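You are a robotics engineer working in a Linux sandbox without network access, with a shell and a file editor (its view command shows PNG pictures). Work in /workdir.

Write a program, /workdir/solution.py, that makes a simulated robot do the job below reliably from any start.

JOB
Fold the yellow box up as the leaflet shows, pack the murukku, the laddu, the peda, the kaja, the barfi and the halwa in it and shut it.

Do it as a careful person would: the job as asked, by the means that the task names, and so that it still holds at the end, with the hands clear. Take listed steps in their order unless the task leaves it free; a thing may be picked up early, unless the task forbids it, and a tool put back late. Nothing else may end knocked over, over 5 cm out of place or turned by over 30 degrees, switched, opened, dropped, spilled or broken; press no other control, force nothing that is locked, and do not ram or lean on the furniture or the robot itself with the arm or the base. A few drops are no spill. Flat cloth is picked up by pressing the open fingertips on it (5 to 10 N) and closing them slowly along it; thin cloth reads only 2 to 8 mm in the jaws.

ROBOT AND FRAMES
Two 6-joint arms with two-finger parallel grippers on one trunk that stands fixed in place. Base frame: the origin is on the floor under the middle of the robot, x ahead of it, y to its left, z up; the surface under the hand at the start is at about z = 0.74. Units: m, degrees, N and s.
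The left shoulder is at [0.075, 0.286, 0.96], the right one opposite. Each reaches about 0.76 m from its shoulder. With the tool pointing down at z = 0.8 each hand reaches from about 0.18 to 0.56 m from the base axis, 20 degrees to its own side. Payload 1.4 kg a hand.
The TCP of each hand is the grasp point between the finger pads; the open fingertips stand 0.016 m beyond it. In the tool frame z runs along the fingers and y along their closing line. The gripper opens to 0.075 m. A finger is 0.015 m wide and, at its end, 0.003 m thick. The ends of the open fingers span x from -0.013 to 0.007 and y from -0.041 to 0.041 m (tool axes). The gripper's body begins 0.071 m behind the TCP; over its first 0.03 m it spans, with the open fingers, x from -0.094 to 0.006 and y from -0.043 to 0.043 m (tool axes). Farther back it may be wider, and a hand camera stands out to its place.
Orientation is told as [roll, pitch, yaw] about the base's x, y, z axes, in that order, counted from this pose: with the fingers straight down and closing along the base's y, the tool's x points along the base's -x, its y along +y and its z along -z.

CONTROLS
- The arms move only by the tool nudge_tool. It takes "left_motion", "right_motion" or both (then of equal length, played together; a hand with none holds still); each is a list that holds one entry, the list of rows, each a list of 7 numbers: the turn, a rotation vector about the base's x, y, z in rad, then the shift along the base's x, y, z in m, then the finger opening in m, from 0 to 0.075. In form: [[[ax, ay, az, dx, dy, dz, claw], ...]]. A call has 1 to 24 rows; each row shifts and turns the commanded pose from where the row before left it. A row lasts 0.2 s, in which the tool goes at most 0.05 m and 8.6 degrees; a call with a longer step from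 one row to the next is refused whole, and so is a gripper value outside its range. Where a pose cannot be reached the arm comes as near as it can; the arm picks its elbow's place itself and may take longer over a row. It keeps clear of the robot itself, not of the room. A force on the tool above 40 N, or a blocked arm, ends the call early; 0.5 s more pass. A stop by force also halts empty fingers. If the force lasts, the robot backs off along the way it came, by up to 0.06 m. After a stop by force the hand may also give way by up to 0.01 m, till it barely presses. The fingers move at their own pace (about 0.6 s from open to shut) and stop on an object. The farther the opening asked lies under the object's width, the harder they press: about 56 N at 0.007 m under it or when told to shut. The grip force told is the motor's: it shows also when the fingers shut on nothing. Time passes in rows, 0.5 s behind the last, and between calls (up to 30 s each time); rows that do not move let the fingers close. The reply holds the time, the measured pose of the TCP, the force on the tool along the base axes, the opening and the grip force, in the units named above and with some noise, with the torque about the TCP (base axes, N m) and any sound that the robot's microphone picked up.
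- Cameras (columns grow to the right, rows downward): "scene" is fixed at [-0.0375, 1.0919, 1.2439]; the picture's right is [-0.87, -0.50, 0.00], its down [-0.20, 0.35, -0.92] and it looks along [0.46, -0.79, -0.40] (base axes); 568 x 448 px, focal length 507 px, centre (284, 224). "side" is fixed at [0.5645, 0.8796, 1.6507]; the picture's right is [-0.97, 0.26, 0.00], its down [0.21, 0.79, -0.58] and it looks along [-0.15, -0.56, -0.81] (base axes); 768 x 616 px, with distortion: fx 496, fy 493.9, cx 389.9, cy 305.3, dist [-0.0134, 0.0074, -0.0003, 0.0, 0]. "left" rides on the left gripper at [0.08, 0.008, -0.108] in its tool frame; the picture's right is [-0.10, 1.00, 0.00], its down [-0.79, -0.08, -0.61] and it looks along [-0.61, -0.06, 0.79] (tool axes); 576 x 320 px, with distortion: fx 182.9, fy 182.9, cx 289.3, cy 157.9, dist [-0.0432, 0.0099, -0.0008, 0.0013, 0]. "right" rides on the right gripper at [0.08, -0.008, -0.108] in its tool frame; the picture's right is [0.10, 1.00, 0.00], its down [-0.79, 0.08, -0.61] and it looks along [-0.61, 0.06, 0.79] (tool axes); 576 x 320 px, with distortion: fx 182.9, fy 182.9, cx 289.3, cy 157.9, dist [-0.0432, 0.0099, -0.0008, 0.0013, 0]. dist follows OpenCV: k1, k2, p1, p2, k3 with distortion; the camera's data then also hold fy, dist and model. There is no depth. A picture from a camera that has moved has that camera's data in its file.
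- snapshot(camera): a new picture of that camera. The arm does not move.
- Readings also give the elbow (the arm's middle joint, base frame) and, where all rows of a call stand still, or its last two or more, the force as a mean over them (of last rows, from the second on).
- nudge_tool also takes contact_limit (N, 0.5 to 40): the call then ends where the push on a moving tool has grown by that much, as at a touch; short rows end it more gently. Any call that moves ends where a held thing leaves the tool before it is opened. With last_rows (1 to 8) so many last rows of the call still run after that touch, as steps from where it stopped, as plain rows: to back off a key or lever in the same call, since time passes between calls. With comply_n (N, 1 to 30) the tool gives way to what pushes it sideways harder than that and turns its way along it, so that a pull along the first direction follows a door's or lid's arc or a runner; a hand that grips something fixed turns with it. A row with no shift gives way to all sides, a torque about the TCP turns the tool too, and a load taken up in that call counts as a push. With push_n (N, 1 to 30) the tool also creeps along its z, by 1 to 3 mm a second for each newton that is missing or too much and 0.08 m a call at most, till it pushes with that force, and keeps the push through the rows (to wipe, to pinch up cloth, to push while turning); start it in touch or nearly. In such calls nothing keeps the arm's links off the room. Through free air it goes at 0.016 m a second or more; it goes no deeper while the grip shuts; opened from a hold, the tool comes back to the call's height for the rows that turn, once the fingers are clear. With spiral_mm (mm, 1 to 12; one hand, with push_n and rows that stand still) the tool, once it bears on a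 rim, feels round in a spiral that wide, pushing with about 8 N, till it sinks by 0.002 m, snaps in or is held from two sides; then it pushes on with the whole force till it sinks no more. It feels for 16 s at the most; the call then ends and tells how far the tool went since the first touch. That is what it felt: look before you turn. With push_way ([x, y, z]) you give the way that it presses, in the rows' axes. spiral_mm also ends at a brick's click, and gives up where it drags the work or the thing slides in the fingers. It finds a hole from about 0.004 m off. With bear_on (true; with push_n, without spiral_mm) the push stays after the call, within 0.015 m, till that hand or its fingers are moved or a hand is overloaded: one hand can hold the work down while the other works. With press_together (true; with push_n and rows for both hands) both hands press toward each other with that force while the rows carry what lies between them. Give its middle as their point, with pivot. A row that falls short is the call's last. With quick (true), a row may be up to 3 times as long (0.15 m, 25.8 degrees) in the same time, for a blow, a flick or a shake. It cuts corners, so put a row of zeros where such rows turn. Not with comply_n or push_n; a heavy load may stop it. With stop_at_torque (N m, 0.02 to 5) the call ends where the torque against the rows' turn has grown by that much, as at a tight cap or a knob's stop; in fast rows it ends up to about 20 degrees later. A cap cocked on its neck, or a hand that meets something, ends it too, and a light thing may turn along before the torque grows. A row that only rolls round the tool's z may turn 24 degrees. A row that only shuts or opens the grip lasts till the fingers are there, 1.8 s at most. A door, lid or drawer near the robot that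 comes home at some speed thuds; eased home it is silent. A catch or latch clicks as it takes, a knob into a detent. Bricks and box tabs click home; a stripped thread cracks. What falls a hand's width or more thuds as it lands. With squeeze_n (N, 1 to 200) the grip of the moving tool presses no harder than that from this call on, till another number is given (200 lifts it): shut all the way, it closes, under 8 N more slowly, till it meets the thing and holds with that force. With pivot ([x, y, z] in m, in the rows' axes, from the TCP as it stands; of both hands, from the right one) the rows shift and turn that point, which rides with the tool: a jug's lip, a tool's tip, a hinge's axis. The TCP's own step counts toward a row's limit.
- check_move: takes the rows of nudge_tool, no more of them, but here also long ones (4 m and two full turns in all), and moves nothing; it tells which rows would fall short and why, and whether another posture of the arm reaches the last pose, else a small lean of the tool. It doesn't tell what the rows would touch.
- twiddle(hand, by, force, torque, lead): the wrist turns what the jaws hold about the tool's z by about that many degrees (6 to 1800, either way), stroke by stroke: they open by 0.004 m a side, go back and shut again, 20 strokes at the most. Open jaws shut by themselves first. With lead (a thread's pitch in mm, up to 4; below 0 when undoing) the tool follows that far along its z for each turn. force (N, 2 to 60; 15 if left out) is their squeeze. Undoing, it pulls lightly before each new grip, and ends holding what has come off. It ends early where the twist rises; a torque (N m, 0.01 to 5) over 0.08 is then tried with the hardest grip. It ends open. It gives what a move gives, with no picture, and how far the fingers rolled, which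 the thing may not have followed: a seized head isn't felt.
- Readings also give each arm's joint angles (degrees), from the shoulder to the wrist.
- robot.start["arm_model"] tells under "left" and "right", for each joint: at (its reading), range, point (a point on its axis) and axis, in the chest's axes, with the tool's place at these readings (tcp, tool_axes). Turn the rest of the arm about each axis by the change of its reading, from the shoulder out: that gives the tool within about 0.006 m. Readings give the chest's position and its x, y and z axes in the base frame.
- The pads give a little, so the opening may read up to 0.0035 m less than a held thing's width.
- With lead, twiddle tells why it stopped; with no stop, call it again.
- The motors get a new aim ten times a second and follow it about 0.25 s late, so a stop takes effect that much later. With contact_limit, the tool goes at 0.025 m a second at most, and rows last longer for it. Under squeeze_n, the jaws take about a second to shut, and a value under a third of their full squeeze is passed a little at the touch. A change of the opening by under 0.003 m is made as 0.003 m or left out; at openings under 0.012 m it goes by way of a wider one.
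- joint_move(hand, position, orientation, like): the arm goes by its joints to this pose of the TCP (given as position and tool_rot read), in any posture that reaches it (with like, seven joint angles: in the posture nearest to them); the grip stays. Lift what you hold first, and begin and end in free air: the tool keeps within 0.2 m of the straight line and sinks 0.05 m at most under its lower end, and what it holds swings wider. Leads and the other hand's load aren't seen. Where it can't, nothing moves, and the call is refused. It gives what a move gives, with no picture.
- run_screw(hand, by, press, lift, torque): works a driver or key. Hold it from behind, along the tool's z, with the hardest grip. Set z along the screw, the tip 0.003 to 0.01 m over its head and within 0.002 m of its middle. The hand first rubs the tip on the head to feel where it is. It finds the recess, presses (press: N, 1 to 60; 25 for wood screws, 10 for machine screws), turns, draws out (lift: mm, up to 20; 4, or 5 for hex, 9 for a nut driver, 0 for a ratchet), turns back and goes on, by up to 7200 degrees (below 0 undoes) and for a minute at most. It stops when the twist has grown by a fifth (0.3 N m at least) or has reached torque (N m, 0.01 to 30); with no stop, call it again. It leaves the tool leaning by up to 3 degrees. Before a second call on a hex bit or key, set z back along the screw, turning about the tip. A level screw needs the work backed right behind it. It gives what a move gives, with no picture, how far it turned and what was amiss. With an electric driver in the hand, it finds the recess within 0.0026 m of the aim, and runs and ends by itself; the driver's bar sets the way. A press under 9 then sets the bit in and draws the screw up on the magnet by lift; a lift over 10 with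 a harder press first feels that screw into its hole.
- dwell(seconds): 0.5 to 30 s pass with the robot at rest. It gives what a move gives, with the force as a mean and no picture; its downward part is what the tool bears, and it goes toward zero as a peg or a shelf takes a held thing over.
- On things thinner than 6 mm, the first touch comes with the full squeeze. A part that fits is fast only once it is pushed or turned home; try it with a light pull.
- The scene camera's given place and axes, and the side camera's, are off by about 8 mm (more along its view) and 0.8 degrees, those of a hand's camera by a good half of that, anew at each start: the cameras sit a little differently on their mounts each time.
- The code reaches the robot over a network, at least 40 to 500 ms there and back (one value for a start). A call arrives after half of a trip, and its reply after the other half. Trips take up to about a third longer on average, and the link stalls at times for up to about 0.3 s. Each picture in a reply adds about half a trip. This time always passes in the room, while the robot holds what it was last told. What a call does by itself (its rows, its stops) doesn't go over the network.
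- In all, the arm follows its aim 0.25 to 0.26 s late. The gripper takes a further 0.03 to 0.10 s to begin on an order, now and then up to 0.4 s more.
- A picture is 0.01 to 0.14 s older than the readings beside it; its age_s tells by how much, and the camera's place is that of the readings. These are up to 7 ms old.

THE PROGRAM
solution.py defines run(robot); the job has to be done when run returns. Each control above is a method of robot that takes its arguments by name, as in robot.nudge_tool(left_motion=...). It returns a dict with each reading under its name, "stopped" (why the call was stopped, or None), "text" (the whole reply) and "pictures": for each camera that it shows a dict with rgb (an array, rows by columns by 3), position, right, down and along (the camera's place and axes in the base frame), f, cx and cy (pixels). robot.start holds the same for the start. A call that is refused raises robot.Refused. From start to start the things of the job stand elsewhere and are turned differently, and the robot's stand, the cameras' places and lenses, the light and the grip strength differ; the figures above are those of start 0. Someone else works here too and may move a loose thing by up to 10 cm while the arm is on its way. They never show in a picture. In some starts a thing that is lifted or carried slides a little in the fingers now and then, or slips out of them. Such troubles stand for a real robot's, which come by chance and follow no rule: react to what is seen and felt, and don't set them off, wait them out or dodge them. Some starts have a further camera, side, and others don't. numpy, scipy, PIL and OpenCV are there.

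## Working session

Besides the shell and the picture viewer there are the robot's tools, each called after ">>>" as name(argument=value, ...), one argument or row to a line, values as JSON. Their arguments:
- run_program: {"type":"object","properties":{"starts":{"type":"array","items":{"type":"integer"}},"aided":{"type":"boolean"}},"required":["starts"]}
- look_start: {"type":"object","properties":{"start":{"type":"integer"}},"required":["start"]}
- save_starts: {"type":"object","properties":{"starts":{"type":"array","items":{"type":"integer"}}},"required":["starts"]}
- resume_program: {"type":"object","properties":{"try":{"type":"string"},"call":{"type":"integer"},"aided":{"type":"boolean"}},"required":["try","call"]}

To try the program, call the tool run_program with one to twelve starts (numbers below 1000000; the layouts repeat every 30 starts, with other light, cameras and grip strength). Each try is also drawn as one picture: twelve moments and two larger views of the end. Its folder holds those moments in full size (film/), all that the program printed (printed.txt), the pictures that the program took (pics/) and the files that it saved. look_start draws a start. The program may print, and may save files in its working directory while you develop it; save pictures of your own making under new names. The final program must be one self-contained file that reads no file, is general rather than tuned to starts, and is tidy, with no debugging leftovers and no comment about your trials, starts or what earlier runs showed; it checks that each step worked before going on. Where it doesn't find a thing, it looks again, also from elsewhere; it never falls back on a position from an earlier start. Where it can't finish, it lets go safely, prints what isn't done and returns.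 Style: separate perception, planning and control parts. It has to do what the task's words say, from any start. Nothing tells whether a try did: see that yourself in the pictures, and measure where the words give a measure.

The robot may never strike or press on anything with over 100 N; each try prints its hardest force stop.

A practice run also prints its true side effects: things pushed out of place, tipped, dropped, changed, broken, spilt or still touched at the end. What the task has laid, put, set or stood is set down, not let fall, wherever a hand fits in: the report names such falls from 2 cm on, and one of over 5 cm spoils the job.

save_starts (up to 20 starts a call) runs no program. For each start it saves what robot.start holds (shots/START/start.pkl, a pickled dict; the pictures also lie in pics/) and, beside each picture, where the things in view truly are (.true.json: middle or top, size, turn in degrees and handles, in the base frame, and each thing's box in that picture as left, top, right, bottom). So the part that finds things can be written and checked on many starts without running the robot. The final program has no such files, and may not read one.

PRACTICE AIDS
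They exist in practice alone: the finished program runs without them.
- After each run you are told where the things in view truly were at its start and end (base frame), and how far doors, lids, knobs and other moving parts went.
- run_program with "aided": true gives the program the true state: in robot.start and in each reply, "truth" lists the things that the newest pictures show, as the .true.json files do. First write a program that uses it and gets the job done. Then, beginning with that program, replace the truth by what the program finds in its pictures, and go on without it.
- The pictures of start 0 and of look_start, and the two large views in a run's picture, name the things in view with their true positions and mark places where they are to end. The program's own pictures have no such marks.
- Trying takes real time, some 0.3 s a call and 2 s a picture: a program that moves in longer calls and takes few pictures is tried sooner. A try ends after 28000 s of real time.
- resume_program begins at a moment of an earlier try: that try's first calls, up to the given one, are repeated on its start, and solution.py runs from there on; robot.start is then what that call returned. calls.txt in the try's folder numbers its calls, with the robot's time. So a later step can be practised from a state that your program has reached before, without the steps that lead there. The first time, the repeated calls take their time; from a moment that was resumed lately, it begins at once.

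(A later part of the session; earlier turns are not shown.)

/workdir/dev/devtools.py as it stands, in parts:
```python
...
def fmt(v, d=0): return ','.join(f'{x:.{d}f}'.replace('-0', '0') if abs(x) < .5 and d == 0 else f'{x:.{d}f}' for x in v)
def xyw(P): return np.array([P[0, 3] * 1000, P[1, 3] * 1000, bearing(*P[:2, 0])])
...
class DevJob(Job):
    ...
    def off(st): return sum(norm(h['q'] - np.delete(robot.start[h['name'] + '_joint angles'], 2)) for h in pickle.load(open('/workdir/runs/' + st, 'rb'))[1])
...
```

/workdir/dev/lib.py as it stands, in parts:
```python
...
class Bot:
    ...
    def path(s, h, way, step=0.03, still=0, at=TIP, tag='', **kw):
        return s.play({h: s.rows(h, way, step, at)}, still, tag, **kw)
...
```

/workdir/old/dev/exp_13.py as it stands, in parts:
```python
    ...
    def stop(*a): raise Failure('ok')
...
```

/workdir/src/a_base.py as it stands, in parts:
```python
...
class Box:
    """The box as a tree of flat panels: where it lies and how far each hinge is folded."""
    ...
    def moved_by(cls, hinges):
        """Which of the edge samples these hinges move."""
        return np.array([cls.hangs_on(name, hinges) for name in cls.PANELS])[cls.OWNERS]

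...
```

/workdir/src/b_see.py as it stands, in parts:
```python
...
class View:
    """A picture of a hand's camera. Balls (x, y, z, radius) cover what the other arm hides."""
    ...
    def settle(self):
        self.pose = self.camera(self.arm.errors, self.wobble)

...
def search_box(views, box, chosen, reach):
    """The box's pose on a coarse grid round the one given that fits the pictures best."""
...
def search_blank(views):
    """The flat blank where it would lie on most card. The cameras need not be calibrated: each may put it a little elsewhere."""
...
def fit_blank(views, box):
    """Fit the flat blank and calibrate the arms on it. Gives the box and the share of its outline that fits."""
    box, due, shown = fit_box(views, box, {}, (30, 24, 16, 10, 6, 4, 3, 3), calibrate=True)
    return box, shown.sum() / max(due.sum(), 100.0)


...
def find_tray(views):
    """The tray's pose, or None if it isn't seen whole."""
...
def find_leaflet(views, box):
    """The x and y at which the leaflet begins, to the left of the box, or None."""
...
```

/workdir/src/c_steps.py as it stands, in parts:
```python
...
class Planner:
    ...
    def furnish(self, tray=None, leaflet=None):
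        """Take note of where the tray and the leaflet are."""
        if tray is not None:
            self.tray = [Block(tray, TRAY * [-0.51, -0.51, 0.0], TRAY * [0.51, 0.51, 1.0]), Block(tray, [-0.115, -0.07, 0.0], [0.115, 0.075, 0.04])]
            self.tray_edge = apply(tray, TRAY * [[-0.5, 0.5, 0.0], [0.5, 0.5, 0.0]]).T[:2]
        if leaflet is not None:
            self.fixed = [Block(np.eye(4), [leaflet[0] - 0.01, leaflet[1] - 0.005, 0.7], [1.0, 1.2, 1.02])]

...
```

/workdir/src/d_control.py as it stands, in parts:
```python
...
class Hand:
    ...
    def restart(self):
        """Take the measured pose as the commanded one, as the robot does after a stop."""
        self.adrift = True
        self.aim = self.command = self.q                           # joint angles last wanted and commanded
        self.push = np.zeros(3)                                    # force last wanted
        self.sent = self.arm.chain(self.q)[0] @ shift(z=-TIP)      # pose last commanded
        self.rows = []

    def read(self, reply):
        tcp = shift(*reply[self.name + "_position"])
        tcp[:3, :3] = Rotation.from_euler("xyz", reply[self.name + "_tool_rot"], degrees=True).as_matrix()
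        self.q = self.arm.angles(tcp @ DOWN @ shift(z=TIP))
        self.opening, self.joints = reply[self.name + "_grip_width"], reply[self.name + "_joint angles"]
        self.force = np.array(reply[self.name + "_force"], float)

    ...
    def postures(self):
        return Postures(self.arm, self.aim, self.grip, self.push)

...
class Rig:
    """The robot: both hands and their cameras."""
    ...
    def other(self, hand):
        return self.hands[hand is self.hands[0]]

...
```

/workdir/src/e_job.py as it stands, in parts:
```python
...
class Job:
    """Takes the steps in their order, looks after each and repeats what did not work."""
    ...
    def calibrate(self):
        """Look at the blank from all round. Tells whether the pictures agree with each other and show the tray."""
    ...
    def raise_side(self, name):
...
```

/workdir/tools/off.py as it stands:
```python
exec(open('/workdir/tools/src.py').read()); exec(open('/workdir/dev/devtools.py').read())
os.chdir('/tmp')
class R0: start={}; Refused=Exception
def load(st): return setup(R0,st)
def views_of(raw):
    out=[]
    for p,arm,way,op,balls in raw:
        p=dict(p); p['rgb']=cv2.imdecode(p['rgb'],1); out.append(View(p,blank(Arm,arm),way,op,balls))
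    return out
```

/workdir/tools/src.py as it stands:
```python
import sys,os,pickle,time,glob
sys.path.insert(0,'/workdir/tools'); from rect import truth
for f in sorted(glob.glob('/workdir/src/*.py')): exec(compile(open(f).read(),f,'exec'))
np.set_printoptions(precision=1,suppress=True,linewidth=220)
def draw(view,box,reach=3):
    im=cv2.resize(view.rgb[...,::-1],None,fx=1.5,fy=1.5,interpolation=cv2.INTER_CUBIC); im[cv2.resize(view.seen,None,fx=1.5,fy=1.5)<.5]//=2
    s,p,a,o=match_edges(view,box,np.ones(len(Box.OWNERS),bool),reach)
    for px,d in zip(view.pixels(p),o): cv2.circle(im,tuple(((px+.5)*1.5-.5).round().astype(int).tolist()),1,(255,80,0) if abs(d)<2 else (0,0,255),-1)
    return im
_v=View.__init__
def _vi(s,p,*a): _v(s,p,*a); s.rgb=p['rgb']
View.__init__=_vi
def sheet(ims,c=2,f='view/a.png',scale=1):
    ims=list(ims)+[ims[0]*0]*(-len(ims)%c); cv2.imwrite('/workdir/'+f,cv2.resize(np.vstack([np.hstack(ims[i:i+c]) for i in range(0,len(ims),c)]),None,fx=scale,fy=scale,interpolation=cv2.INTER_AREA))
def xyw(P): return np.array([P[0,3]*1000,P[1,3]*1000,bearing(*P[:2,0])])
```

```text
truly, parts that move: yellow box wall top turns from 90 (shut) to 0 (open) degrees: -0 at the start, -0 to 98.5 on the way, 80.7 at the end; yellow box front wall turns from 90 (shut) to 0 (open) degrees: -0 at the start, -0 to 90.6 on the way, 89.5 at the end; yellow box inner wall turns from 90 (shut) to 0 (open) degrees: -0 at the start, -0 to 107.8 on the way, 98.4 at the end; yellow box right front ear turns from 90 (shut) to 0 (open) degrees: -0 at the start, -59.3 to 161.3 on the way, 89.6 at the end; yellow box left front ear turns from 90 (shut) to 0 (open) degrees: -0 at the start, -68.4 to 169.3 on the way, 89.6 at the end; yellow box right side turns from 90 (shut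) to 0 (open) degrees: 0 at the start, 0 to 155.8 on the way, 90.2 at the end; yellow box left side turns from 90 (shut) to 0 (open) degrees: 0 at the start, 0 to 158.1 on the way, 90.3 at the end; yellow box left back ear turns from 90 (shut) to 0 (open) degrees: 0 at the start, -68.3 to 161.6 on the way, 89.5 at the end

start 118: the program did not end by itself; ended at 41 s after 32 calls; force stops 0; side effects: none; picture: runs/094_start118/film.png
truly, at the start (base frame, m): yellow box middle [0.381, 0.189, 0.741], turned -100.0 degrees; murukku middle [0.394, -0.045, 0.753], turned -105.0 degrees; yellow box inside top [0.383, 0.189, 0.743], turned -100.0 degrees; laddu middle [0.394, -0.135, 0.761], turned -98.0 degrees; peda middle [0.48, -0.045, 0.753], turned -91.0 degrees; kaja middle [0.48, -0.135, 0.753], turned -84.0 degrees; barfi middle [0.566, -0.045, 0.753], turned -77.0 degrees; halwa middle [0.566, -0.135, 0.754], turned -70.0 degrees; yellow box right side middle [0.36, 0.068, 0.741], turned to 0.0 degrees (shut 90.0, open 0.0); yellow box right front ear middle [0.25, 0.088, 0.741], turned to -0.0 degrees (shut 90.0, open 0.0); yellow box front wall middle [0.271, 0.208, 0.741], turned to -0.0 degrees (shut 90.0, open 0.0); yellow box wall top middle [0.242, 0.213, 0.741], turned to -0.0 degrees (shut 90.0, open 0.0); yellow box inner wall middle [0.214, 0.218, 0.741], turned to -0.0 degrees (shut 90.0, open 0.0); yellow box right back ear middle [0.471, 0.05, 0.741], turned to 0.0 degrees (shut 90.0, open 0.0); yellow box back wall middle [0.492, 0.17, 0.741], turned to -0.0 degrees (shut 90.0, open 0.0); yellow box left side middle [0.402, 0.309, 0.741], turned to 0.0 degrees (shut 90.0, open 0.0)
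truly, at the end (base frame, m): yellow box middle [0.381, 0.189, 0.741], turned -100.0 degrees; murukku middle [0.394, -0.045, 0.753], turned -105.0 degrees; yellow box inside top [0.383, 0.189, 0.743], turned -100.0 degrees; laddu middle [0.394, -0.135, 0.761], turned -98.0 degrees; peda middle [0.48, -0.045, 0.753], turned -91.0 degrees; kaja middle [0.48, -0.135, 0.753], turned -84.0 degrees; barfi middle [0.566, -0.045, 0.753], turned -77.0 degrees; halwa middle [0.566, -0.135, 0.754], turned -70.0 degrees; yellow box right side middle [0.36, 0.068, 0.741], turned to 0.0 degrees (shut 90.0, open 0.0); yellow box left side middle [0.402, 0.309, 0.741], turned to 0.0 degrees (shut 90.0, open 0.0); yellow box right front ear middle [0.25, 0.088, 0.741], turned to -0.0 degrees (shut 90.0, open 0.0); yellow box left front ear middle [0.291, 0.328, 0.741], turned to -0.0 degrees (shut 90.0, open 0.0); yellow box front wall middle [0.271, 0.208, 0.741], turned to -0.0 degrees (shut 90.0, open 0.0); yellow box right back ear middle [0.471, 0.05, 0.741], turned to 0.0 degrees (shut 90.0, open 0.0); yellow box wall top middle [0.242, 0.213, 0.741], turned to -0.0 degrees (shut 90.0, open 0.0); yellow box left back ear middle [0.512, 0.29, 0.741], turned to 0.0 degrees (shut 90.0, open 0.0)
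truly, parts that move: yellow box right side turns from 90 (shut) to 0 (open) degrees: 0 at the start, 0 to 0 on the way, 0 at the end; yellow box right front ear turns from 90 (shut) to 0 (open) degrees: -0 at the start, -0 to -0 on the way, -0 at the end; yellow box front wall turns from 90 (shut) to 0 (open) degrees: -0 at the start, -0 to -0 on the way, -0 at the end; yellow box wall top turns from 90 (shut) to 0 (open) degrees: -0 at the start, -0 to -0 on the way, -0 at the end; yellow box inner wall turns from 90 (shut) to 0 (open) degrees: -0 at the start, -0 to -0 on the way, -0 at the end; yellow box right back ear turns from 90 (shut) to 0 (open) degrees: 0 at the start, 0 to 0 on the way, 0 at the end; yellow box back wall turns from 90 (shut) to 0 (open) degrees: -0 at the start, -0 to -0 on the way, -0 at the end; yellow box left side turns from 90 (shut) to 0 (open) degrees: 0 at the start, 0 to 0 on the way, 0 at the end

start 119: the program ran to its end; ended at 1060 s after 522 calls; force stops 0; side effects: none; picture: runs/094_start119/film.png
truly, at the start (base frame, m): yellow box middle [0.354, 0.194, 0.741], turned -85.0 degrees; murukku middle [0.344, -0.045, 0.753], turned -105.0 degrees; yellow box inside top [0.355, 0.194, 0.743], turned -85.0 degrees; laddu middle [0.344, -0.135, 0.761], turned -98.0 degrees; peda middle [0.43, -0.045, 0.753], turned -91.0 degrees; kaja middle [0.43, -0.135, 0.753], turned -84.0 degrees; barfi middle [0.516, -0.045, 0.753], turned -77.0 degrees; halwa middle [0.516, -0.135, 0.754], turned -70.0 degrees; yellow box right side middle [0.365, 0.072, 0.741], turned to 0.0 degrees (shut 90.0, open 0.0); yellow box right front ear middle [0.253, 0.062, 0.741], turned to -0.0 degrees (shut 90.0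, open 0.0); yellow box front wall middle [0.242, 0.184, 0.741], turned to -0.0 degrees (shut 90.0, open 0.0); yellow box wall top middle [0.213, 0.181, 0.741], turned to -0.0 degrees (shut 90.0, open 0.0); yellow box inner wall middle [0.185, 0.179, 0.741], turned to -0.0 degrees (shut 90.0, open 0.0); pink tray middle [0.43, -0.09, 0.747], turned -90.0 degrees; dishcloth middle [0.356, -0.397, 0.759], its own corners [[0.314, -0.374, 0.741], [0.311, -0.453, 0.747], [0.453, -0.444, 0.742], [0.5, -0.322, 0.741]], 27% lying open; yellow box right back ear middle [0.476, 0.082, 0.741], turned to 0.0 degrees (shut 90.0, open 0.0)
truly, at the end (base frame, m): yellow box middle [0.32, 0.135, 0.741], turned -89.0 degrees; murukku middle [0.362, 0.137, 0.752], turned -79.0 degrees; yellow box inside top [0.321, 0.135, 0.743], turned -89.0 degrees; laddu middle [0.29, 0.079, 0.76], turned -69.0 degrees; peda middle [0.284, 0.191, 0.752], turned -59.0 degrees; kaja middle [0.356, 0.082, 0.752], turned -59.0 degrees; barfi middle [0.361, 0.192, 0.752], turned -114.0 degrees; halwa middle [0.286, 0.137, 0.753], turned -26.0 degrees; dishcloth middle [0.356, -0.397, 0.759], its own corners [[0.314, -0.374, 0.741], [0.311, -0.453, 0.747], [0.453, -0.444, 0.742], [0.5, -0.322, 0.741]], 27% lying open; yellow box left side middle [0.319, 0.231, 0.767], turned to 90.0 degrees (shut 90.0, open 0.0); yellow box left lid wing middle [0.322, 0.227, 0.769], turned to 88.0 degrees (shut 90.0, open 0.0); yellow box left front ear middle [0.236, 0.201, 0.767], turned to 89.6 degrees (shut 90.0, open 0.0); yellow box left back ear middle [0.402, 0.204, 0.767], turned to 89.6 degrees (shut 90.0, open 0.0); yellow box wall top middle [0.236, 0.134, 0.793], turned to 80.2 degrees (shut 90.0,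 open 0.0); yellow box lid middle [0.325, 0.135, 0.789], turned to 93.0 degrees (shut 90.0, open 0.0); yellow box inner wall middle [0.24, 0.134, 0.769], turned to 98.9 degrees (shut 90.0, open 0.0)
truly, parts that move: yellow box right side turns from 90 (shut) to 0 (open) degrees: 0 at the start, 0 to 158.7 on the way, 90 at the end; yellow box right front ear turns from 90 (shut) to 0 (open) degrees: -0 at the start, -70.2 to 172 on the way, 89.6 at the end; yellow box front wall turns from 90 (shut) to 0 (open) degrees: -0 at the start, -0 to 90.8 on the way, 89.5 at the end; yellow box wall top turns from 90 (shut) to 0 (open) degrees: -0 at the start, -0 to 98.7 on the way, 80.2 at the end; yellow box inner wall turns from 90 (shut) to 0 (open) degrees: -0 at the start, -0 to 108.1 on the way, 98.9 at the end; yellow box right back ear turns from 90 (shut) to 0 (open) degrees: 0 at the start, -70.1 to 153 on the way, 89.6 at the end; yellow box left side turns from 90 (shut) to 0 (open) degrees: 0 at the start, 0 to 158.2 on the way, 90 at the end; yellow box left front ear turns from 90 (shut) to 0 (open) degrees: -0 at the start, -69 to 162.8 on the way, 89.6 at the end
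Trying again: row 11 (row 11: the arm would meet the other arm; short by 0.011 m and 0.0 degrees)

start 121: the program ran to its end; ended at 1417 s after 632 calls; force stops 0; side effects: none; picture: runs/094_start121/film.png
truly, at the start (base frame, m): yellow box middle [0.296, 0.237, 0.741], turned -68.0 degrees; murukku middle [0.344, 0.005, 0.753], turned -105.0 degrees; yellow box inside top [0.298, 0.238, 0.743], turned -68.0 degrees; laddu middle [0.344, -0.085, 0.761], turned -98.0 degrees; peda middle [0.43, 0.005, 0.753], turned -91.0 degrees; kaja middle [0.43, -0.085, 0.753], turned -84.0 degrees; barfi middle [0.516, 0.005, 0.753], turned -77.0 degrees; halwa middle [0.516, -0.085, 0.754], turned -70.0 degrees; yellow box right side middle [0.341, 0.123, 0.741], turned to 0.0 degrees (shut 90.0, open 0.0); yellow box right back ear middle [0.445, 0.165, 0.741], turned to 0.0 degrees (shut 90.0, open 0.0); yellow box back wall middle [0.401, 0.278, 0.741], turned to -0.0 degrees (shut 90.0, open 0.0); yellow box right front ear middle [0.237, 0.082, 0.741], turned to -0.0 degrees (shut 90.0, open 0.0); yellow box front wall middle [0.192, 0.196, 0.741], turned to -0.0 degrees (shut 90.0, open 0.0); dishcloth middle [0.356, -0.347, 0.759], its own corners [[0.315, -0.324, 0.741], [0.311, -0.403, 0.747], [0.453, -0.394, 0.742], [0.5, -0.271, 0.741]], 27% lying open; yellow box wall top middle [0.165, 0.185, 0.741], turned to -0.0 degrees (shut 90.0, open 0.0); yellow box left side middle [0.251, 0.351, 0.741], turned to 0.0 degrees (shut 90.0, open 0.0)
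truly, at the end (base frame, m): yellow box middle [0.325, 0.191, 0.741], turned -96.0 degrees; murukku middle [0.369, 0.186, 0.752], turned -58.0 degrees; yellow box inside top [0.326, 0.191, 0.743], turned -96.0 degrees; laddu middle [0.302, 0.243, 0.76], turned -57.0 degrees; peda middle [0.371, 0.241, 0.752], turned -61.0 degrees; kaja middle [0.364, 0.13, 0.752], turned -68.0 degrees; barfi middle [0.292, 0.192, 0.752], turned -72.0 degrees; halwa middle [0.284, 0.14, 0.753], turned -37.0 degrees; yellow box left side middle [0.334, 0.287, 0.767], turned to 90.0 degrees (shut 90.0, open 0.0); yellow box left lid wing middle [0.336, 0.283, 0.769], turned to 88.0 degrees (shut 90.0, open 0.0); dishcloth middle [0.356, -0.347, 0.759], its own corners [[0.315, -0.324, 0.741], [0.311, -0.403, 0.747], [0.453, -0.394, 0.742], [0.5, -0.271, 0.741]], 27% lying open; yellow box left front ear middle [0.248, 0.266, 0.767], turned to 89.6 degrees (shut 90.0, open 0.0); yellow box wall top middle [0.241, 0.199, 0.793], turned to 81.2 degrees (shut 90.0, open 0.0); yellow box lid middle [0.33, 0.19, 0.789], turned to 92.8 degrees (shut 90.0, open 0.0); yellow box left back ear middle [0.414, 0.25, 0.767], turned to 89.6 degrees (shut 90.0, open 0.0); yellow box inner wall middle [0.245, 0.198, 0.768], turned to 97.9 degrees (shut 90.0, open 0.0)
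truly, parts that move: yellow box right side turns from 90 (shut) to 0 (open) degrees: 0 at the start, 0 to 158.9 on the way, 89.9 at the end; yellow box right back ear turns from 90 (shut) to 0 (open) degrees: 0 at the start, -71.1 to 155.1 on the way, 89.6 at the end; yellow box back wall turns from 90 (shut) to 0 (open) degrees: -0 at the start, -0 to 90.5 on the way, 89.3 at the end; yellow box right front ear turns from 90 (shut) to 0 (open) degrees: -0 at the start, -71.2 to 157.4 on the way, 89.6 at the end; yellow box front wall turns from 90 (shut) to 0 (open) degrees: -0 at the start, -0 to 90.5 on the way, 89.5 at the end; yellow box wall top turns from 90 (shut) to 0 (open) degrees: -0 at the start, -0 to 97.9 on the way, 81.2 at the end; yellow box left side turns from 90 (shut) to 0 (open) degrees: 0 at the start, 0 to 155 on the way, 90 at the end; yellow box left back ear turns from 90 (shut) to 0 (open) degrees: 0 at the start, -57.5 to 157.1 on the way, 89.6 at the end
Trying again: the hands have no room, wherever the box lies
Trying again: row 1 (row 1: the arm can't take that pose from this posture; short by 0.0 m and 3.0 degrees)

start 130: the program ran to its end; ended at 1341 s after 591 calls; force stops 0; side effects: none; picture: runs/094_start130/film.png
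truly, at the start (base frame, m): yellow box middle [0.34, 0.229, 0.741], turned -77.0 degrees; murukku middle [0.342, 0.001, 0.753], turned -99.0 degrees; yellow box inside top [0.341, 0.229, 0.743], turned -77.0 degrees; laddu middle [0.351, -0.089, 0.761], turned -92.0 degrees; peda middle [0.427, 0.009, 0.753], turned -85.0 degrees; kaja middle [0.436, -0.08, 0.753], turned -78.0 degrees; barfi middle [0.513, 0.018, 0.753], turned -71.0 degrees; halwa middle [0.522, -0.072, 0.754], turned -64.0 degrees; pink tray middle [0.432, -0.035, 0.747], turned -84.0 degrees; yellow box right side middle [0.366, 0.11, 0.741], turned to 0.0 degrees (shut 90.0, open 0.0); yellow box right front ear middle [0.256, 0.085, 0.741], turned to -0.0 degrees (shut 90.0, open 0.0); yellow box front wall middle [0.23, 0.204, 0.741], turned to -0.0 degrees (shut 90.0, open 0.0); yellow box wall top middle [0.202, 0.198, 0.741], turned to -0.0 degrees (shut 90.0, open 0.0); yellow box inner wall middle [0.174, 0.192, 0.741], turned to -0.0 degrees (shut 90.0, open 0.0); yellow box right back ear middle [0.475, 0.134, 0.741], turned to 0.0 degrees (shut 90.0, open 0.0); dishcloth middle [0.356, -0.347, 0.759], its own corners [[0.314, -0.324, 0.741], [0.311, -0.403, 0.747], [0.453, -0.394, 0.742], [0.5, -0.272, 0.741]], 27% lying open
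truly, at the end (base frame, m): yellow box middle [0.349, 0.191, 0.741], turned -90.0 degrees; murukku middle [0.39, 0.192, 0.752], turned -70.0 degrees; yellow box inside top [0.35, 0.191, 0.743], turned -90.0 degrees; laddu middle [0.318, 0.191, 0.76], turned -61.0 degrees; peda middle [0.388, 0.244, 0.752], turned -95.0 degrees; kaja middle [0.387, 0.137, 0.752], turned -66.0 degrees; barfi middle [0.513, 0.018, 0.753], turned -71.0 degrees; halwa middle [0.522, -0.072, 0.754], turned -64.0 degrees; dishcloth middle [0.356, -0.347, 0.759], its own corners [[0.314, -0.324, 0.741], [0.311, -0.403, 0.747], [0.453, -0.394, 0.742], [0.5, -0.272, 0.741]], 27% lying open; yellow box left side middle [0.349, 0.287, 0.767], turned to 91.5 degrees (shut 90.0, open 0.0); yellow box left front ear middle [0.266, 0.258, 0.766], turned to 89.6 degrees (shut 90.0, open 0.0); yellow box wall top middle [0.265, 0.191, 0.793], turned to 81.0 degrees (shut 90.0, open 0.0); yellow box left back ear middle [0.433, 0.258, 0.766], turned to 87.7 degrees (shut 90.0, open 0.0); yellow box inner wall middle [0.269, 0.191, 0.768], turned to 98.1 degrees (shut 90.0, open 0.0); yellow box front wall middle [0.262, 0.191, 0.767], turned to 89.5 degrees (shut 90.0, open 0.0); yellow box left lid wing middle [0.528, 0.293, 0.84], turned to 54.5 degrees (shut 90.0, open 0.0)
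truly, parts that move: yellow box right side turns from 90 (shut) to 0 (open) degrees: 0 at the start, 0 to 160.4 on the way, 91.5 at the end; yellow box right front ear turns from 90 (shut) to 0 (open) degrees: -0 at the start, -76.1 to 156 on the way, 89.6 at the end; yellow box front wall turns from 90 (shut) to 0 (open) degrees: -0 at the start, -0 to 90.7 on the way, 89.5 at the end; yellow box wall top turns from 90 (shut) to 0 (open) degrees: -0 at the start, -0 to 98.4 on the way, 81 at the end; yellow box inner wall turns from 90 (shut) to 0 (open) degrees: -0 at the start, -0 to 104.5 on the way, 98.1 at the end; yellow box right back ear turns from 90 (shut) to 0 (open) degrees: 0 at the start, -76 to 166.8 on the way, 88.9 at the end; yellow box left side turns from 90 (shut) to 0 (open) degrees: 0 at the start, 0 to 158.1 on the way, 91.5 at the end; yellow box back wall turns from 90 (shut) to 0 (open) degrees: -0 at the start, -0 to 35.3 on the way, 32.3 at the end
Trying again: the barfi is not where it was
Trying again: the barfi is not where it was
Trying again: the barfi is not where it was
Trying again: the barfi is not where it was
Trying again: the barfi is not where it was
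Trying again: the barfi is not where it was
Trying again: the barfi is not where it was
GAVE UP pack the sweets not in the box: barfi, halwa

start 144: the program ran to its end; ended at 1203 s after 588 calls; force stops 1, the hardest at 40 N; side effects: none; picture: runs/094_start144/film.png
truly, at the start (base frame, m): yellow box middle [0.305, 0.247, 0.741], turned -80.0 degrees; murukku middle [0.362, 0.005, 0.753], turned -104.0 degrees; yellow box inside top [0.306, 0.248, 0.743], turned -80.0 degrees; laddu middle [0.363, -0.085, 0.761], turned -97.0 degrees; peda middle [0.448, 0.005, 0.753], turned -90.0 degrees; kaja middle [0.449, -0.085, 0.753], turned -83.0 degrees; barfi middle [0.534, 0.006, 0.753], turned -76.0 degrees; halwa middle [0.535, -0.084, 0.754], turned -69.0 degrees; yellow box right side middle [0.326, 0.127, 0.741], turned to 0.0 degrees (shut 90.0, open 0.0); yellow box right front ear middle [0.215, 0.108, 0.741], turned to -0.0 degrees (shut 90.0, open 0.0); yellow box front wall middle [0.194, 0.228, 0.741], turned to -0.0 degrees (shut 90.0, open 0.0); yellow box wall top middle [0.166, 0.223, 0.741], turned to -0.0 degrees (shut 90.0, open 0.0); yellow box right back ear middle [0.436, 0.146, 0.741], turned to 0.0 degrees (shut 90.0, open 0.0); yellow box inner wall middle [0.138, 0.218, 0.741], turned to -0.0 degrees (shut 90.0, open 0.0); yellow box back wall middle [0.415, 0.267, 0.741], turned to -0.0 degrees (shut 90.0, open 0.0); pink tray middle [0.449, -0.04, 0.747], turned -89.0 degrees
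truly, at the end (base frame, m): yellow box middle [0.346, 0.182, 0.741], turned -98.0 degrees; murukku middle [0.322, 0.24, 0.752], turned -73.0 degrees; yellow box inside top [0.348, 0.182, 0.743], turned -98.0 degrees; laddu middle [0.39, 0.234, 0.76], turned -62.0 degrees; peda middle [0.377, 0.168, 0.752], turned -147.0 degrees; kaja middle [0.376, 0.124, 0.752], turned -110.0 degrees; barfi middle [0.314, 0.185, 0.752], turned -70.0 degrees; halwa middle [0.303, 0.133, 0.753], turned -38.0 degrees; dishcloth middle [0.356, -0.347, 0.759], its own corners [[0.314, -0.324, 0.741], [0.311, -0.403, 0.747], [0.453, -0.394, 0.742], [0.5, -0.272, 0.741]], 27% lying open; yellow box left front ear middle [0.273, 0.26, 0.767], turned to 89.6 degrees (shut 90.0, open 0.0); yellow box left side middle [0.36, 0.277, 0.767], turned to 90.6 degrees (shut 90.0, open 0.0); yellow box left lid wing middle [0.362, 0.273, 0.769], turned to 88.0 degrees (shut 90.0, open 0.0); yellow box wall top middle [0.264, 0.194, 0.793], turned to 80.8 degrees (shut 90.0, open 0.0); yellow box lid middle [0.351, 0.181, 0.789], turned to 92.6 degrees (shut 90.0, open 0.0); yellow box inner wall middle [0.267, 0.193, 0.768], turned to 98.3 degrees (shut 90.0, open 0.0); yellow box front wall middle [0.26, 0.194, 0.767], turned to 89.5 degrees (shut 90.0, open 0.0)
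truly, parts that move: yellow box right side turns from 90 (shut) to 0 (open) degrees: 0 at the start, 0 to 159.1 on the way, 89.9 at the end; yellow box right front ear turns from 90 (shut) to 0 (open) degrees: -0 at the start, -71.3 to 159.5 on the way, 89.6 at the end; yellow box front wall turns from 90 (shut) to 0 (open) degrees: -0 at the start, -0 to 90.5 on the way, 89.5 at the end; yellow box wall top turns from 90 (shut) to 0 (open) degrees: -0 at the start, -0.8 to 97.6 on the way, 80.8 at the end; yellow box right back ear turns from 90 (shut) to 0 (open) degrees: 0 at the start, -71.3 to 168.4 on the way, 89.6 at the end; yellow box inner wall turns from 90 (shut) to 0 (open) degrees: -0 at the start, -0.6 to 109.1 on the way, 98.3 at the end; yellow box back wall turns from 90 (shut) to 0 (open) degrees: -0 at the start, -0 to 90.5 on the way, 89.5 at the end; yellow box left side turns from 90 (shut) to 0 (open) degrees: 0 at the start, 0 to 157.1 on the way, 90.6 at the end
Trying again: stopped in row 12 (right hand): the arm was blocked (hand on something outside); the commanded pose is now the measured one
Trying again: stopped in row 6 (right hand): the arm was blocked; the commanded pose is now the measured one
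Trying again: stopped in row 5 (right hand): the arm was blocked; the commanded pose is now the measured one
Trying again: stopped in row 11 (right hand): the arm was blocked; the commanded pose is now the measured one
Trying again: stopped in row 8 (left hand): the held thing left the tool; the commanded pose is now the measured one

start 140: the program ran to its end; ended at 1146 s after 563 calls; force stops 0; side effects: none; picture: runs/094_start140/film.png
truly, at the start (base frame, m): yellow box middle [0.348, 0.247, 0.741], turned -88.0 degrees; murukku middle [0.395, -0.01, 0.753], turned -96.0 degrees; yellow box inside top [0.349, 0.247, 0.743], turned -88.0 degrees; laddu middle [0.409, -0.098, 0.761], turned -89.0 degrees; peda middle [0.48, 0.004, 0.753], turned -82.0 degrees; kaja middle [0.494, -0.085, 0.753], turned -75.0 degrees; barfi middle [0.565, 0.018, 0.753], turned -68.0 degrees; halwa middle [0.579, -0.071, 0.754], turned -61.0 degrees; dishcloth middle [0.406, -0.347, 0.759], its own corners [[0.364, -0.324, 0.741], [0.361, -0.403, 0.747], [0.503, -0.394, 0.742], [0.55, -0.272, 0.741]], 27% lying open; yellow box right front ear middle [0.239, 0.122, 0.741], turned to -0.0 degrees (shut 90.0, open 0.0); yellow box right side middle [0.352, 0.125, 0.741], turned to 0.0 degrees (shut 90.0, open 0.0); yellow box front wall middle [0.235, 0.244, 0.741], turned to -0.0 degrees (shut 90.0, open 0.0); yellow box wall top middle [0.207, 0.243, 0.741], turned to -0.0 degrees (shut 90.0, open 0.0); yellow box inner wall middle [0.178, 0.242, 0.741], turned to -0.0 degrees (shut 90.0, open 0.0); yellow box right back ear middle [0.463, 0.129, 0.741], turned to 0.0 degrees (shut 90.0, open 0.0); yellow box back wall middle [0.46, 0.251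, 0.741], turned to -0.0 degrees (shut 90.0, open 0.0)
truly, at the end (base frame, m): yellow box middle [0.325, 0.202, 0.741], turned -92.0 degrees; murukku middle [0.297, 0.257, 0.752], turned -60.0 degrees; yellow box inside top [0.327, 0.202, 0.743], turned -92.0 degrees; laddu middle [0.366, 0.146, 0.76], turned -66.0 degrees; peda middle [0.363, 0.252, 0.752], turned -54.0 degrees; kaja middle [0.288, 0.15, 0.752], turned -80.0 degrees; barfi middle [0.369, 0.203, 0.752], turned -74.0 degrees; halwa middle [0.297, 0.204, 0.753], turned 20.0 degrees; yellow box left lid wing middle [0.331, 0.295, 0.769], turned to 88.0 degrees (shut 90.0, open 0.0); yellow box left side middle [0.329, 0.299, 0.767], turned to 90.0 degrees (shut 90.0, open 0.0); yellow box left front ear middle [0.244, 0.273, 0.767], turned to 89.6 degrees (shut 90.0, open 0.0); dishcloth middle [0.406, -0.347, 0.759], its own corners [[0.364, -0.324, 0.741], [0.361, -0.403, 0.747], [0.503, -0.394, 0.742], [0.55, -0.272, 0.741]], 27% lying open; yellow box wall top middle [0.242, 0.206, 0.793], turned to 80.0 degrees (shut 90.0, open 0.0); yellow box lid middle [0.33, 0.202, 0.789], turned to 92.0 degrees (shut 90.0, open 0.0); yellow box left back ear middle [0.411, 0.267, 0.767], turned to 89.8 degrees (shut 90.0, open 0.0); yellow box inner wall middle [0.245, 0.206, 0.769], turned to 99.1 degrees (shut 90.0, open 0.0)
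truly, parts that move: yellow box right front ear turns from 90 (shut) to 0 (open) degrees: -0 at the start, -69.3 to 157.1 on the way, 89.6 at the end; yellow box right side turns from 90 (shut) to 0 (open) degrees: 0 at the start, 0 to 158.5 on the way, 90 at the end; yellow box front wall turns from 90 (shut) to 0 (open) degrees: -0 at the start, -0 to 90.6 on the way, 89.5 at the end; yellow box wall top turns from 90 (shut) to 0 (open) degrees: -0 at the start, -0.1 to 97 on the way, 80 at the end; yellow box inner wall turns from 90 (shut) to 0 (open) degrees: -0 at the start, -0.1 to 109.1 on the way, 99.1 at the end; yellow box right back ear turns from 90 (shut) to 0 (open) degrees: 0 at the start, -69.3 to 157.1 on the way, 90 at the end; yellow box back wall turns from 90 (shut) to 0 (open) degrees: -0 at the start, -0 to 90.5 on the way, 90.3 at the end; yellow box left side turns from 90 (shut) to 0 (open) degrees: 0 at the start, 0 to 154.7 on the way, 90 at the end
Trying again: the barfi is not where it was
```

```bash
cd /workdir
echo ---118; cat runs/094_start118/printed.txt; tail -8 runs/094_start118/log.txt; tail -5 runs/094_start118/calls.txt | cut -c1-200; ls runs/094_start118 runs/094_start118/pics; echo; grep -h "PLAN first\|PLAN survey" runs/094_start*/log.txt
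```

```text
---118
#13 bring l 330,314,837 e 2,-1,0 F 2,0,-1 r 323,50,845 e -1,2,-1 F 2,3,0 | 
#16 bring l 321,257,884 e -1,1,-1 F 0,1,-1 r 294,109,884 e 2,-1,3 F -2,-3,-1 | 
#19 bring l 388,312,846 e 0,0,-1 F -2,-2,1 r 359,54,844 e 0,-1,-2 F 2,2,0 | 
#22 bring l 359,258,937 e 1,1,0 F 0,0,-1 r 298,76,927 e 2,0,0 F -1,-2,-1 | 
#25 bring l 397,256,823 e -1,1,-2 F 1,0,1 | 
#26 bring r 353,98,823 e -2,1,-2 F -2,-4,0 | 
#29 bring r 344,89,812 e 1,-1,-1 F 2,3,0 | 
#30 bring l 370,267,812 e 1,3,-1 F 2,1,-0 | 
28 36.5 s snapshot
29 38.6 s nudge_tool
30 41.1 s nudge_tool
31 41.2 s snapshot
32 41.3 s snapshot
runs/094_start118:
calls.txt
film
film.png
log.txt
pics
printed.txt
raw.pkl
solution.py

runs/094_start118/pics:
000_left.json
000_left.png
000_right.json
000_right.png
000_scene.json
000_scene.png
000_side.json
000_side.png
006_left.json
006_left.png
007_right.json
007_right.png
010_left.json
010_left.png
011_right.json
011_right.png
013_left.json
013_left.png
014_right.json
014_right.png
017_left.json
017_left.png
018_right.json
018_right.png
020_left.json
020_left.png
021_right.json
021_right.png
024_left.json
024_left.png
025_right.json
025_right.png
027_left.json
027_left.png
028_right.json
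028_right.png
032_left.json
032_left.png
033_right.json
033_right.png
037_left.json
037_left.png
038_right.json
038_right.png

PLAN first 4 1.0 354,83,-5
PLAN survey 16 0.99 352,79,-5
PLAN first 4 1.0 360,94,3
PLAN survey 16 0.99 357,92,2
PLAN first 4 0.99 298,251,9
PLAN survey 16 0.97 295,249,9
PLAN first 4 1.0 357,76,-3
PLAN survey 16 0.99 353,74,-3
PLAN first 4 0.99 411,89,10
PLAN survey 16 0.99 406,92,11
PLAN first 4 0.99 417,194,14
PLAN survey 16 0.99 415,194,14
PLAN first 4 1.0 380,194,-9
PLAN first 4 0.97 352,197,5
PLAN survey 16 0.99 353,195,5
PLAN first 4 0.99 289,240,21
PLAN survey 16 0.97 292,241,23
PLAN first 4 0.99 337,234,12
PLAN survey 16 0.99 332,230,13
PLAN first 4 0.99 352,252,2
PLAN survey 16 0.99 346,249,2
PLAN first 4 1.0 302,250,9
PLAN survey 16 0.97 296,248,10
```

```bash
cd /workdir && grep -n "DONE\|FAIL\|STOP\|LAG" runs/094_start114/log.txt | cut -c1-220; echo; grep -n "DONE\|FAIL\|STOP\|LAG" runs/094_start144/log.txt | cut -c1-220
```

```text
16:#30 DONE find t=35 real=79 cpu=11
44:LAG  [r lag 2.2,-2.9,-3.4,-8.2,-5.0,2.9 92mm 16.1deg]
45:#54 STOP 40/40 t7.0 stopped in row 24 (right hand): the arm was blocked (hand on something outside); the commanded pose is now the measured one | 360,234,4 rs=15
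84:#92 DONE raise the right side t=148 real=234 cpu=18
137:#142 DONE raise the left side t=232 real=358 cpu=21
199:#200 DONE fold the right front ear t=340 real=504 cpu=36
221:#222 DONE fold the left front ear t=386 real=557 cpu=42
275:LAG  [r lag -0.4,-0.9,-1.3,-0.8,0.0,-0.8 21mm 3.2deg]
276:#273 STOP fold_ear stopped in row 12 (right hand): the arm was blocked; the commanded pose is now the measured one | rbe=68 rs=90
277:#273 FAIL stopped in row 12 (right hand): the arm was blocked; the commanded pose is now the measured one
278:LAG  [l lag 0.4,-0.5,0.7,-0.3,-0.4,-0.2 4mm 0.7deg]  [r lag 0.2,-0.8,-1.7,-1.1,0.8,-0.0 23mm 3.7deg]
279:#275 STOP retreat stopped in row 3 (right hand): the arm was blocked; the commanded pose is now the measured one | 
325:#322 DONE fold the right back ear t=579 real=783 cpu=68
347:#343 DONE fold the left back ear t=612 real=823 cpu=71
373:LAG  [r lag -0.5,1.0,-4.7,-0.0,0.9,-1.0 27mm 4.2deg]
374:#368 STOP bring stopped in row 16 (right hand): the arm was blocked; the commanded pose is now the measured one | 
375:#368 FAIL stopped in row 16 (right hand): the arm was blocked; the commanded pose is now the measured one
386:LAG  [r lag 0.0,1.3,-4.7,0.7,-1.1,-0.9 19mm 3.2deg]
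387:#380 STOP bring stopped in row 5 (right hand): the arm was blocked; the commanded pose is now the measured one | 
388:#380 FAIL stopped in row 5 (right hand): the arm was blocked; the commanded pose is now the measured one
399:LAG  [r lag -0.0,1.5,-3.1,1.0,-1.2,-0.8 5mm 1.7deg]
400:#392 STOP bring stopped in row 5 (right hand): the arm was blocked; the commanded pose is now the measured one | 
401:#392 FAIL stopped in row 5 (right hand): the arm was blocked; the commanded pose is now the measured one
412:LAG  [r lag -0.1,1.4,-3.9,1.3,-1.4,-0.9 10mm 2.1deg]
413:#404 STOP bring stopped in row 5 (right hand): the arm was blocked; the commanded pose is now the measured one | 
414:#404 FAIL stopped in row 5 (right hand): the arm was blocked; the commanded pose is now the measured one
425:LAG  [r lag 0.5,1.5,-1.6,0.7,-1.1,1.1 11mm 1.9deg]
426:#416 STOP bring stopped in row 5 (right hand): the arm was blocked; the commanded pose is now the measured one | 
427:#416 FAIL stopped in row 5 (right hand): the arm was blocked; the commanded pose is now the measured one
449:LAG  [r lag -0.5,1.1,-4.7,1.4,-1.2,-0.8 20mm 2.7deg]
450:#438 STOP bring stopped in row 7 (right hand): the arm was blocked; the commanded pose is now the measured one | 
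451:#438 FAIL stopped in row 7 (right hand): the arm was blocked; the commanded pose is now the measured one
461:LAG  [r lag -0.3,1.0,-4.4,1.1,-1.5,0.6 20mm 2.7deg]
462:#449 STOP bring stopped in row 15 (right hand): the arm was blocked; the commanded pose is now the measured one | 
463:#449 FAIL stopped in row 15 (right hand): the arm was blocked; the commanded pose is now the measured one

18:#32 DONE find t=40 real=56 cpu=10
46:LAG  [r lag 2.5,-3.6,-3.2,-8.2,-4.5,2.9 97mm 16.6deg]
47:#56 STOP 40/40 t7.0 stopped in row 24 (right hand): the arm was blocked (hand on something outside); the commanded pose is now the measured one | 366,238,1 rs=11
88:#96 DONE raise the right side t=160 real=247 cpu=18
141:#146 DONE raise the left side t=249 real=372 cpu=21
183:#184 DONE fold the right front ear t=321 real=474 cpu=31
205:#206 DONE fold the left front ear t=367 real=529 cpu=35
239:LAG  [r lag -1.1,1.9,-12.2,5.4,3.0,-0.7 51mm 6.0deg]
240:#237 STOP fold_ear stopped in row 12 (right hand): the arm was blocked (hand on something outside); the commanded pose is now the measured one | 380,212,3 rbe=165 rs=68
241:#237 FAIL stopped in row 12 (right hand): the arm was blocked (hand on something outside); the commanded pose is now the measured 
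242:#239 STOP retreat stopped in row 3 (right hand): the force on the tool passed its limit at 40 N (the readings are from after the stop); the commanded pose is now the measured one | 378,207,2 rbe=144 rs=72
250:#247 DONE fold the right back ear t=442 real=630 cpu=45
272:#268 DONE fold the left back ear t=480 real=680 cpu=49
310:LAG  [r lag -0.0,0.6,-1.8,1.1,-1.0,-0.8 3mm 1.2deg]
311:#304 STOP bring stopped in row 6 (right hand): the arm was blocked; the commanded pose is now the measured one | rs=87
312:#304 FAIL stopped in row 6 (right hand): the arm was blocked; the commanded pose is now the measured one
313:LAG  [l lag -0.3,0.1,0.8,-0.4,-0.4,-0.1 5mm 0.7deg]  [r lag 0.3,-1.6,1.8,-2.5,0.6,0.3 13mm 2.4deg]
314:#306 STOP retreat stopped in row 3 (right hand): the arm was blocked; the commanded pose is now the measured one | 
335:LAG  [r lag 0.0,-0.3,-0.9,0.4,-1.0,-0.7 9mm 1.6deg]
336:#327 STOP bring stopped in row 5 (right hand): the arm was blocked; the commanded pose is now the measured one | 
337:#327 FAIL stopped in row 5 (right hand): the arm was blocked; the commanded pose is now the measured one
368:#359 STOP 221/221 t3.0 stopped in row 4 (left hand): the held thing left the tool; the commanded pose is now the measured one | 461,221,-3 fw=88 iw=43 wt=96
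377:LAG  [r lag -0.0,-3.9,0.9,-0.0,-0.4,0.1 38mm 3.1deg]
378:#368 STOP let_go stopped in row 11 (right hand): the arm was blocked; the commanded pose is now the measured one | 
379:#368 FAIL stopped in row 11 (right hand): the arm was blocked; the commanded pose is now the measured one
388:#377 DONE roll the front wall over t=710 real=919 cpu=73
410:#398 DONE raise the back wall t=765 real=1008 cpu=80
434:#421 DONE fold the wings t=818 real=1079 cpu=86
448:#436 DONE fold the tuck flap t=861 real=1139 cpu=90
479:#466 STOP bring stopped in row 8 (left hand): the held thing left the tool; the commanded pose is now the measured one | 
480:#466 FAIL stopped in row 8 (left hand): the held thing left the tool; the commanded pose is now the measured one
545:#536 DONE pack the sweets t=1096 real=1409 cpu=129
564:#555 DONE lower the lid t=1131 real=1476 cpu=133
584:#575 DONE tuck the flap in t=1176 real=1538 cpu=138
595:#586 DONE press the lid home t=1194 real=1560 cpu=142
```

```bash
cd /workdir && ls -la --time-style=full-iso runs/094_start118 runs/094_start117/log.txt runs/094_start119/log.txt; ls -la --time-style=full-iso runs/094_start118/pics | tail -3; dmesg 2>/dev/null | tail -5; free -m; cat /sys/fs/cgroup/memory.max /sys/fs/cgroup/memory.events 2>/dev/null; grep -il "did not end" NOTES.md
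```

```text
-rw-r--r-- 1 agent agent 31512 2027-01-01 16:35:59.432935502 +0000 runs/094_start117/log.txt
-rw-r--r-- 1 agent agent 31857 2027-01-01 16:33:43.044930518 +0000 runs/094_start119/log.txt

runs/094_start118:
total 1140
drwxr-xr-x   4 agent agent   4096 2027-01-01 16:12:15.404883455 +0000 .
drwxr-xr-x 199 agent agent   4096 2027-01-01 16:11:00.532880719 +0000 ..
-rw-r--r--   1 agent agent    621 1970-01-01 00:00:00.000000000 +0000 calls.txt
drwxr-xr-x   2 agent agent   4096 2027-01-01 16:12:15.132883445 +0000 film
-rw-r--r--   1 agent agent 960458 1970-01-01 00:00:00.000000000 +0000 film.png
-rw-r--r--   1 agent agent   1005 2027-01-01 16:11:44.904882341 +0000 log.txt
drwxr-xr-x   2 agent agent   4096 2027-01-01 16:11:45.975821117 +0000 pics
-rw-r--r--   1 agent agent      0 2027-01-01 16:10:57.544880610 +0000 printed.txt
-rw-r--r--   1 agent agent  39936 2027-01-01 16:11:44.900882340 +0000 raw.pkl
-rw-r--r--   1 agent agent 134467 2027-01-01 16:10:57.262756641 +0000 solution.py
-rw-r--r-- 1 agent agent 200511 1970-01-01 00:00:00.000000000 +0000 037_left.png
-rw-r--r-- 1 agent agent    276 1970-01-01 00:00:00.000000000 +0000 038_right.json
-rw-r--r-- 1 agent agent 207226 1970-01-01 00:00:00.000000000 +0000 038_right.png
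               total        used        free      shared  buff/cache   available
Mem:            3984         282        3781          13          90        3702
Swap:              0           0           0
NOTES.md
```

```bash
cd /workdir && cat > /tmp/r118.py <<'E'
exec(open('/workdir/tools/off.py').read())
import json,glob,resource
d='/workdir/runs/094_start118'
start=pickle.load(open('/workdir/shots/28/start.pkl','rb'))
def pic(n):
    p=json.load(open(f'{d}/pics/{n}.json')); p['rgb']=cv2.imread(f'{d}/pics/{n}.png')[...,::-1]; return p
f=open(d+'/raw.pkl','rb'); R={}
while True:
    try: r=pickle.load(f); R[r[0]]=r
    except EOFError: break
names=sorted(os.path.basename(p)[:-4] for p in glob.glob(d+'/pics/*.png') if '000_' not in p)
class Rb: pass
Rb.start=start; rig=Rig(Rb); job=Job(rig)
calls=[int(l.split()[0]) for l in open(d+'/calls.txt') if 'snapshot' in l]
views=[]
for n,c in zip(names,calls):
    last=R[max(k for k in R if k<c)][3]
    for h in rig.hands: h.read(last); h.restart(); h.grip=0.0
    h=rig.hands['right' in n]
    views.append(View(pic(n),h.arm,h.way,h.opening,rig.other(h).postures().true))
box,share=fit_blank(views[:2],search_blank(views[:2])); print(fmt(xyw(box.pose)),share,resource.getrusage(0).ru_maxrss/1e3)
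views=views[2:]
for v in views: v.settle()
b=search_box(views,box,Box.moved_by(("floor",)),0.2); print(fmt(xyw(b.pose)),resource.getrusage(0).ru_maxrss/1e3)
box,share=fit_blank(views,b); print(fmt(xyw(box.pose)),share,resource.getrusage(0).ru_maxrss/1e3)
print(find_tray(views),resource.getrusage(0).ru_maxrss/1e3)
E
time python3 /tmp/r118.py
```

```text
379,192,-8 0.9927797833935018 458.936
379,192,-8 458.936
381,194,-9 0.9909008189262967 458.936
[[ 1.   0.   0.   0.5]
 [ 0.   1.   0.  -0.1]
 [ 0.   0.   1.   0.7]
 [ 0.   0.   0.   1. ]] 458.936
real	0m6.419s
user	0m6.567s
sys	0m0.625s
```

```bash
cd /workdir && cat > /tmp/m118.py <<'E'
src=open('/tmp/r118.py').read()
exec(src.split("box,share=fit_blank(views[:2]")[0].replace("class Rb: pass","print('base',resource.getrusage(0).ru_maxrss/1e3)\nclass Rb: pass"))
import tracemalloc
print('views',resource.getrusage(0).ru_maxrss/1e3,{k:(v.dtype.name,round(v.nbytes/1e6,1)) for k,v in views[0].__dict__.items() if isinstance(v,np.ndarray) and v.size>1000})
tracemalloc.start()
def m(name,f):
    tracemalloc.reset_peak(); a=tracemalloc.get_traced_memory()[0]; t=time.time(); r=f(); print(name,'peak %.0f MB  %.1f s'%((tracemalloc.get_traced_memory()[1]-a)/1e6,time.time()-t)); return r
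b=m('search_blank',lambda:search_blank(views[:2]))
box,share=m('fit',lambda:fit_blank(views[:2],b))
views=views[2:]
for v in views: v.settle()
b=m('search_box',lambda:search_box(views,box,Box.moved_by(("floor",)),0.2))
box,share=m('fit',lambda:fit_blank(views,b)); print(fmt(xyw(box.pose)),share)
tray=m('tray',lambda:find_tray(views))
m('leaflet',lambda:find_leaflet(views,box))
job.planner.furnish(tray,find_leaflet(views,box))
for nm in ('right side',):
    try: m('plan',lambda:job.planner.raise_side(box,nm))
    except Failure as e: print(e)
print(resource.getrusage(0).ru_maxrss/1e3)
E
python3 /tmp/m118.py; cat tools/dry.py
```

```text
base 101.176
views 287.46 {'tint': ('float32', 1.5), 'seen': ('float32', 0.7), 'chroma': ('float32', 0.7), 'yellow': ('float64', 1.5), 'grooves': ('float64', 1.5), 'slopes': ('complex128', 2.9), 'rgb': ('uint8', 0.6)}
search_blank peak 173 MB  0.3 s
fit peak 3 MB  0.5 s
search_box peak 140 MB  3.3 s
fit peak 7 MB  3.6 s
381,194,-9 0.9909008189262967
tray peak 44 MB  0.3 s
leaflet peak 7 MB  0.1 s
plan peak 102 MB  0.9 s
460.512
"""dry run against a perfect fake robot: dry.py start..."""
import sys,os,pickle,glob,time
os.environ['OMP_NUM_THREADS']=os.environ['OPENBLAS_NUM_THREADS']='1'
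sys.path.insert(0,'/workdir/tools'); from rect import truth
for f in sorted(glob.glob('/workdir/src/[a-e]_*.py'))+['/workdir/dev/devtools.py']: exec(compile(open(f).read(),f,'exec'))
class Fake:
    Refused=RuntimeError
    def __init__(f,s): f.start=pickle.load(open(f'/workdir/shots/{s}/start.pkl','rb')); f.s=s; f.t=0
    def nudge_tool(f,**kw):
        f.t+=.5+.2*len((kw.get('left_motion') or kw.get('right_motion'))[0]); return {'stopped':None,'t':f.t,'fake':1,'heard':'click click'*(kw['squeeze_n']==50)}
    def joint_move(f,**kw): return {'stopped':None,'t':f.t,'fake':1,'text':''}
    dwell=joint_move
_read=Hand.read
def rd(h,r):
    if 'fake' in r: h.q=h.aim; h.opening=max(h.grip,getattr(h,'thing',0))
    else: _read(h,r)
Hand.read=rd; Hand.learn_drag=lambda h:None; Hand.pose=Hand.goal
DevRig.view=lambda s,h,r=None:None
_pick,_put=pick,put
def pick(rig,h,p): h.thing=.035; _pick(rig,h,p)
def put(rig,h,p): _put(rig,h,p); h.thing=0
_take=take_card
def take_card(rig,h,*a): h.thing=.003; _take(rig,h,*a); h.thing=0
gather_sweets=lambda v,b,t,known,l:{n:(1,p) for n,p in known.items()}
find_sweets=lambda v,b,t,known:{n:(1,p) for n,p in known.items()}
class DryJob(DevJob):
    def survey(s):
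        T=truth(s.rig.robot.r.s); b=T['yellow box']; box=Box(shift(*b['centre'][:2],.74)@turn(Z,b['yaw']+90))
        S=[n for n in SWEETS if n in T]; t=T.get('pink tray'); G={n:((k//2-1)*.085,.045-.09*(k%2)) for k,n in enumerate(SWEETS)}
        tray=shift(*t['centre'][:2],.74)@turn(Z,wrap(t['yaw']+90,180)) if t else shift(*np.mean([np.array(T[n]['centre'][:2])-G[n] for n in S],0),.74)
        s.loose={n:shift(*T[n]['centre'][:2],TRAY_Z)@turn(Z,T[n].get('yaw',90)) if n in T else tray@shift(*G[n],.004)@turn(Z,90) for n in SWEETS}
        g=globals(); g['find_blank']=lambda v,b:(box,1.); g['find_tray']=lambda v:tray; g['find_leaflet']=lambda v,b:(tray[0,3]+.04,tray[1,3]+.52)
        g['find_box']=lambda v,b,d:(b,1.0); g['box_has_moved']=lambda v,b:False; Job.survey(s)
    def judge(s,v,f): s.frame=f.pose; s.rig.robot.say('LOOK',fmt(xyw(f.pose))); return f
    judge_glance=judge_sweets=lambda s,v:None
    save=lambda s:None
if __name__=='__main__':
    for s in map(int,sys.argv[1:]):
        os.makedirs(f'/tmp/dry/{s}',exist_ok=True); os.chdir(f'/tmp/dry/{s}'); t=time.time(); F=Fake(s); job=whole(F,cls=DryJob,upto=int(os.environ.get('U',99))); L=open('log.txt').read().splitlines()
        print(s,'calls',job.rig.robot.n,'t',round(F.t),'cpu',round(time.time()-t),' '.join(dict.fromkeys(l[5:] for l in L if l.startswith('LOOK'))),flush=True)
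```

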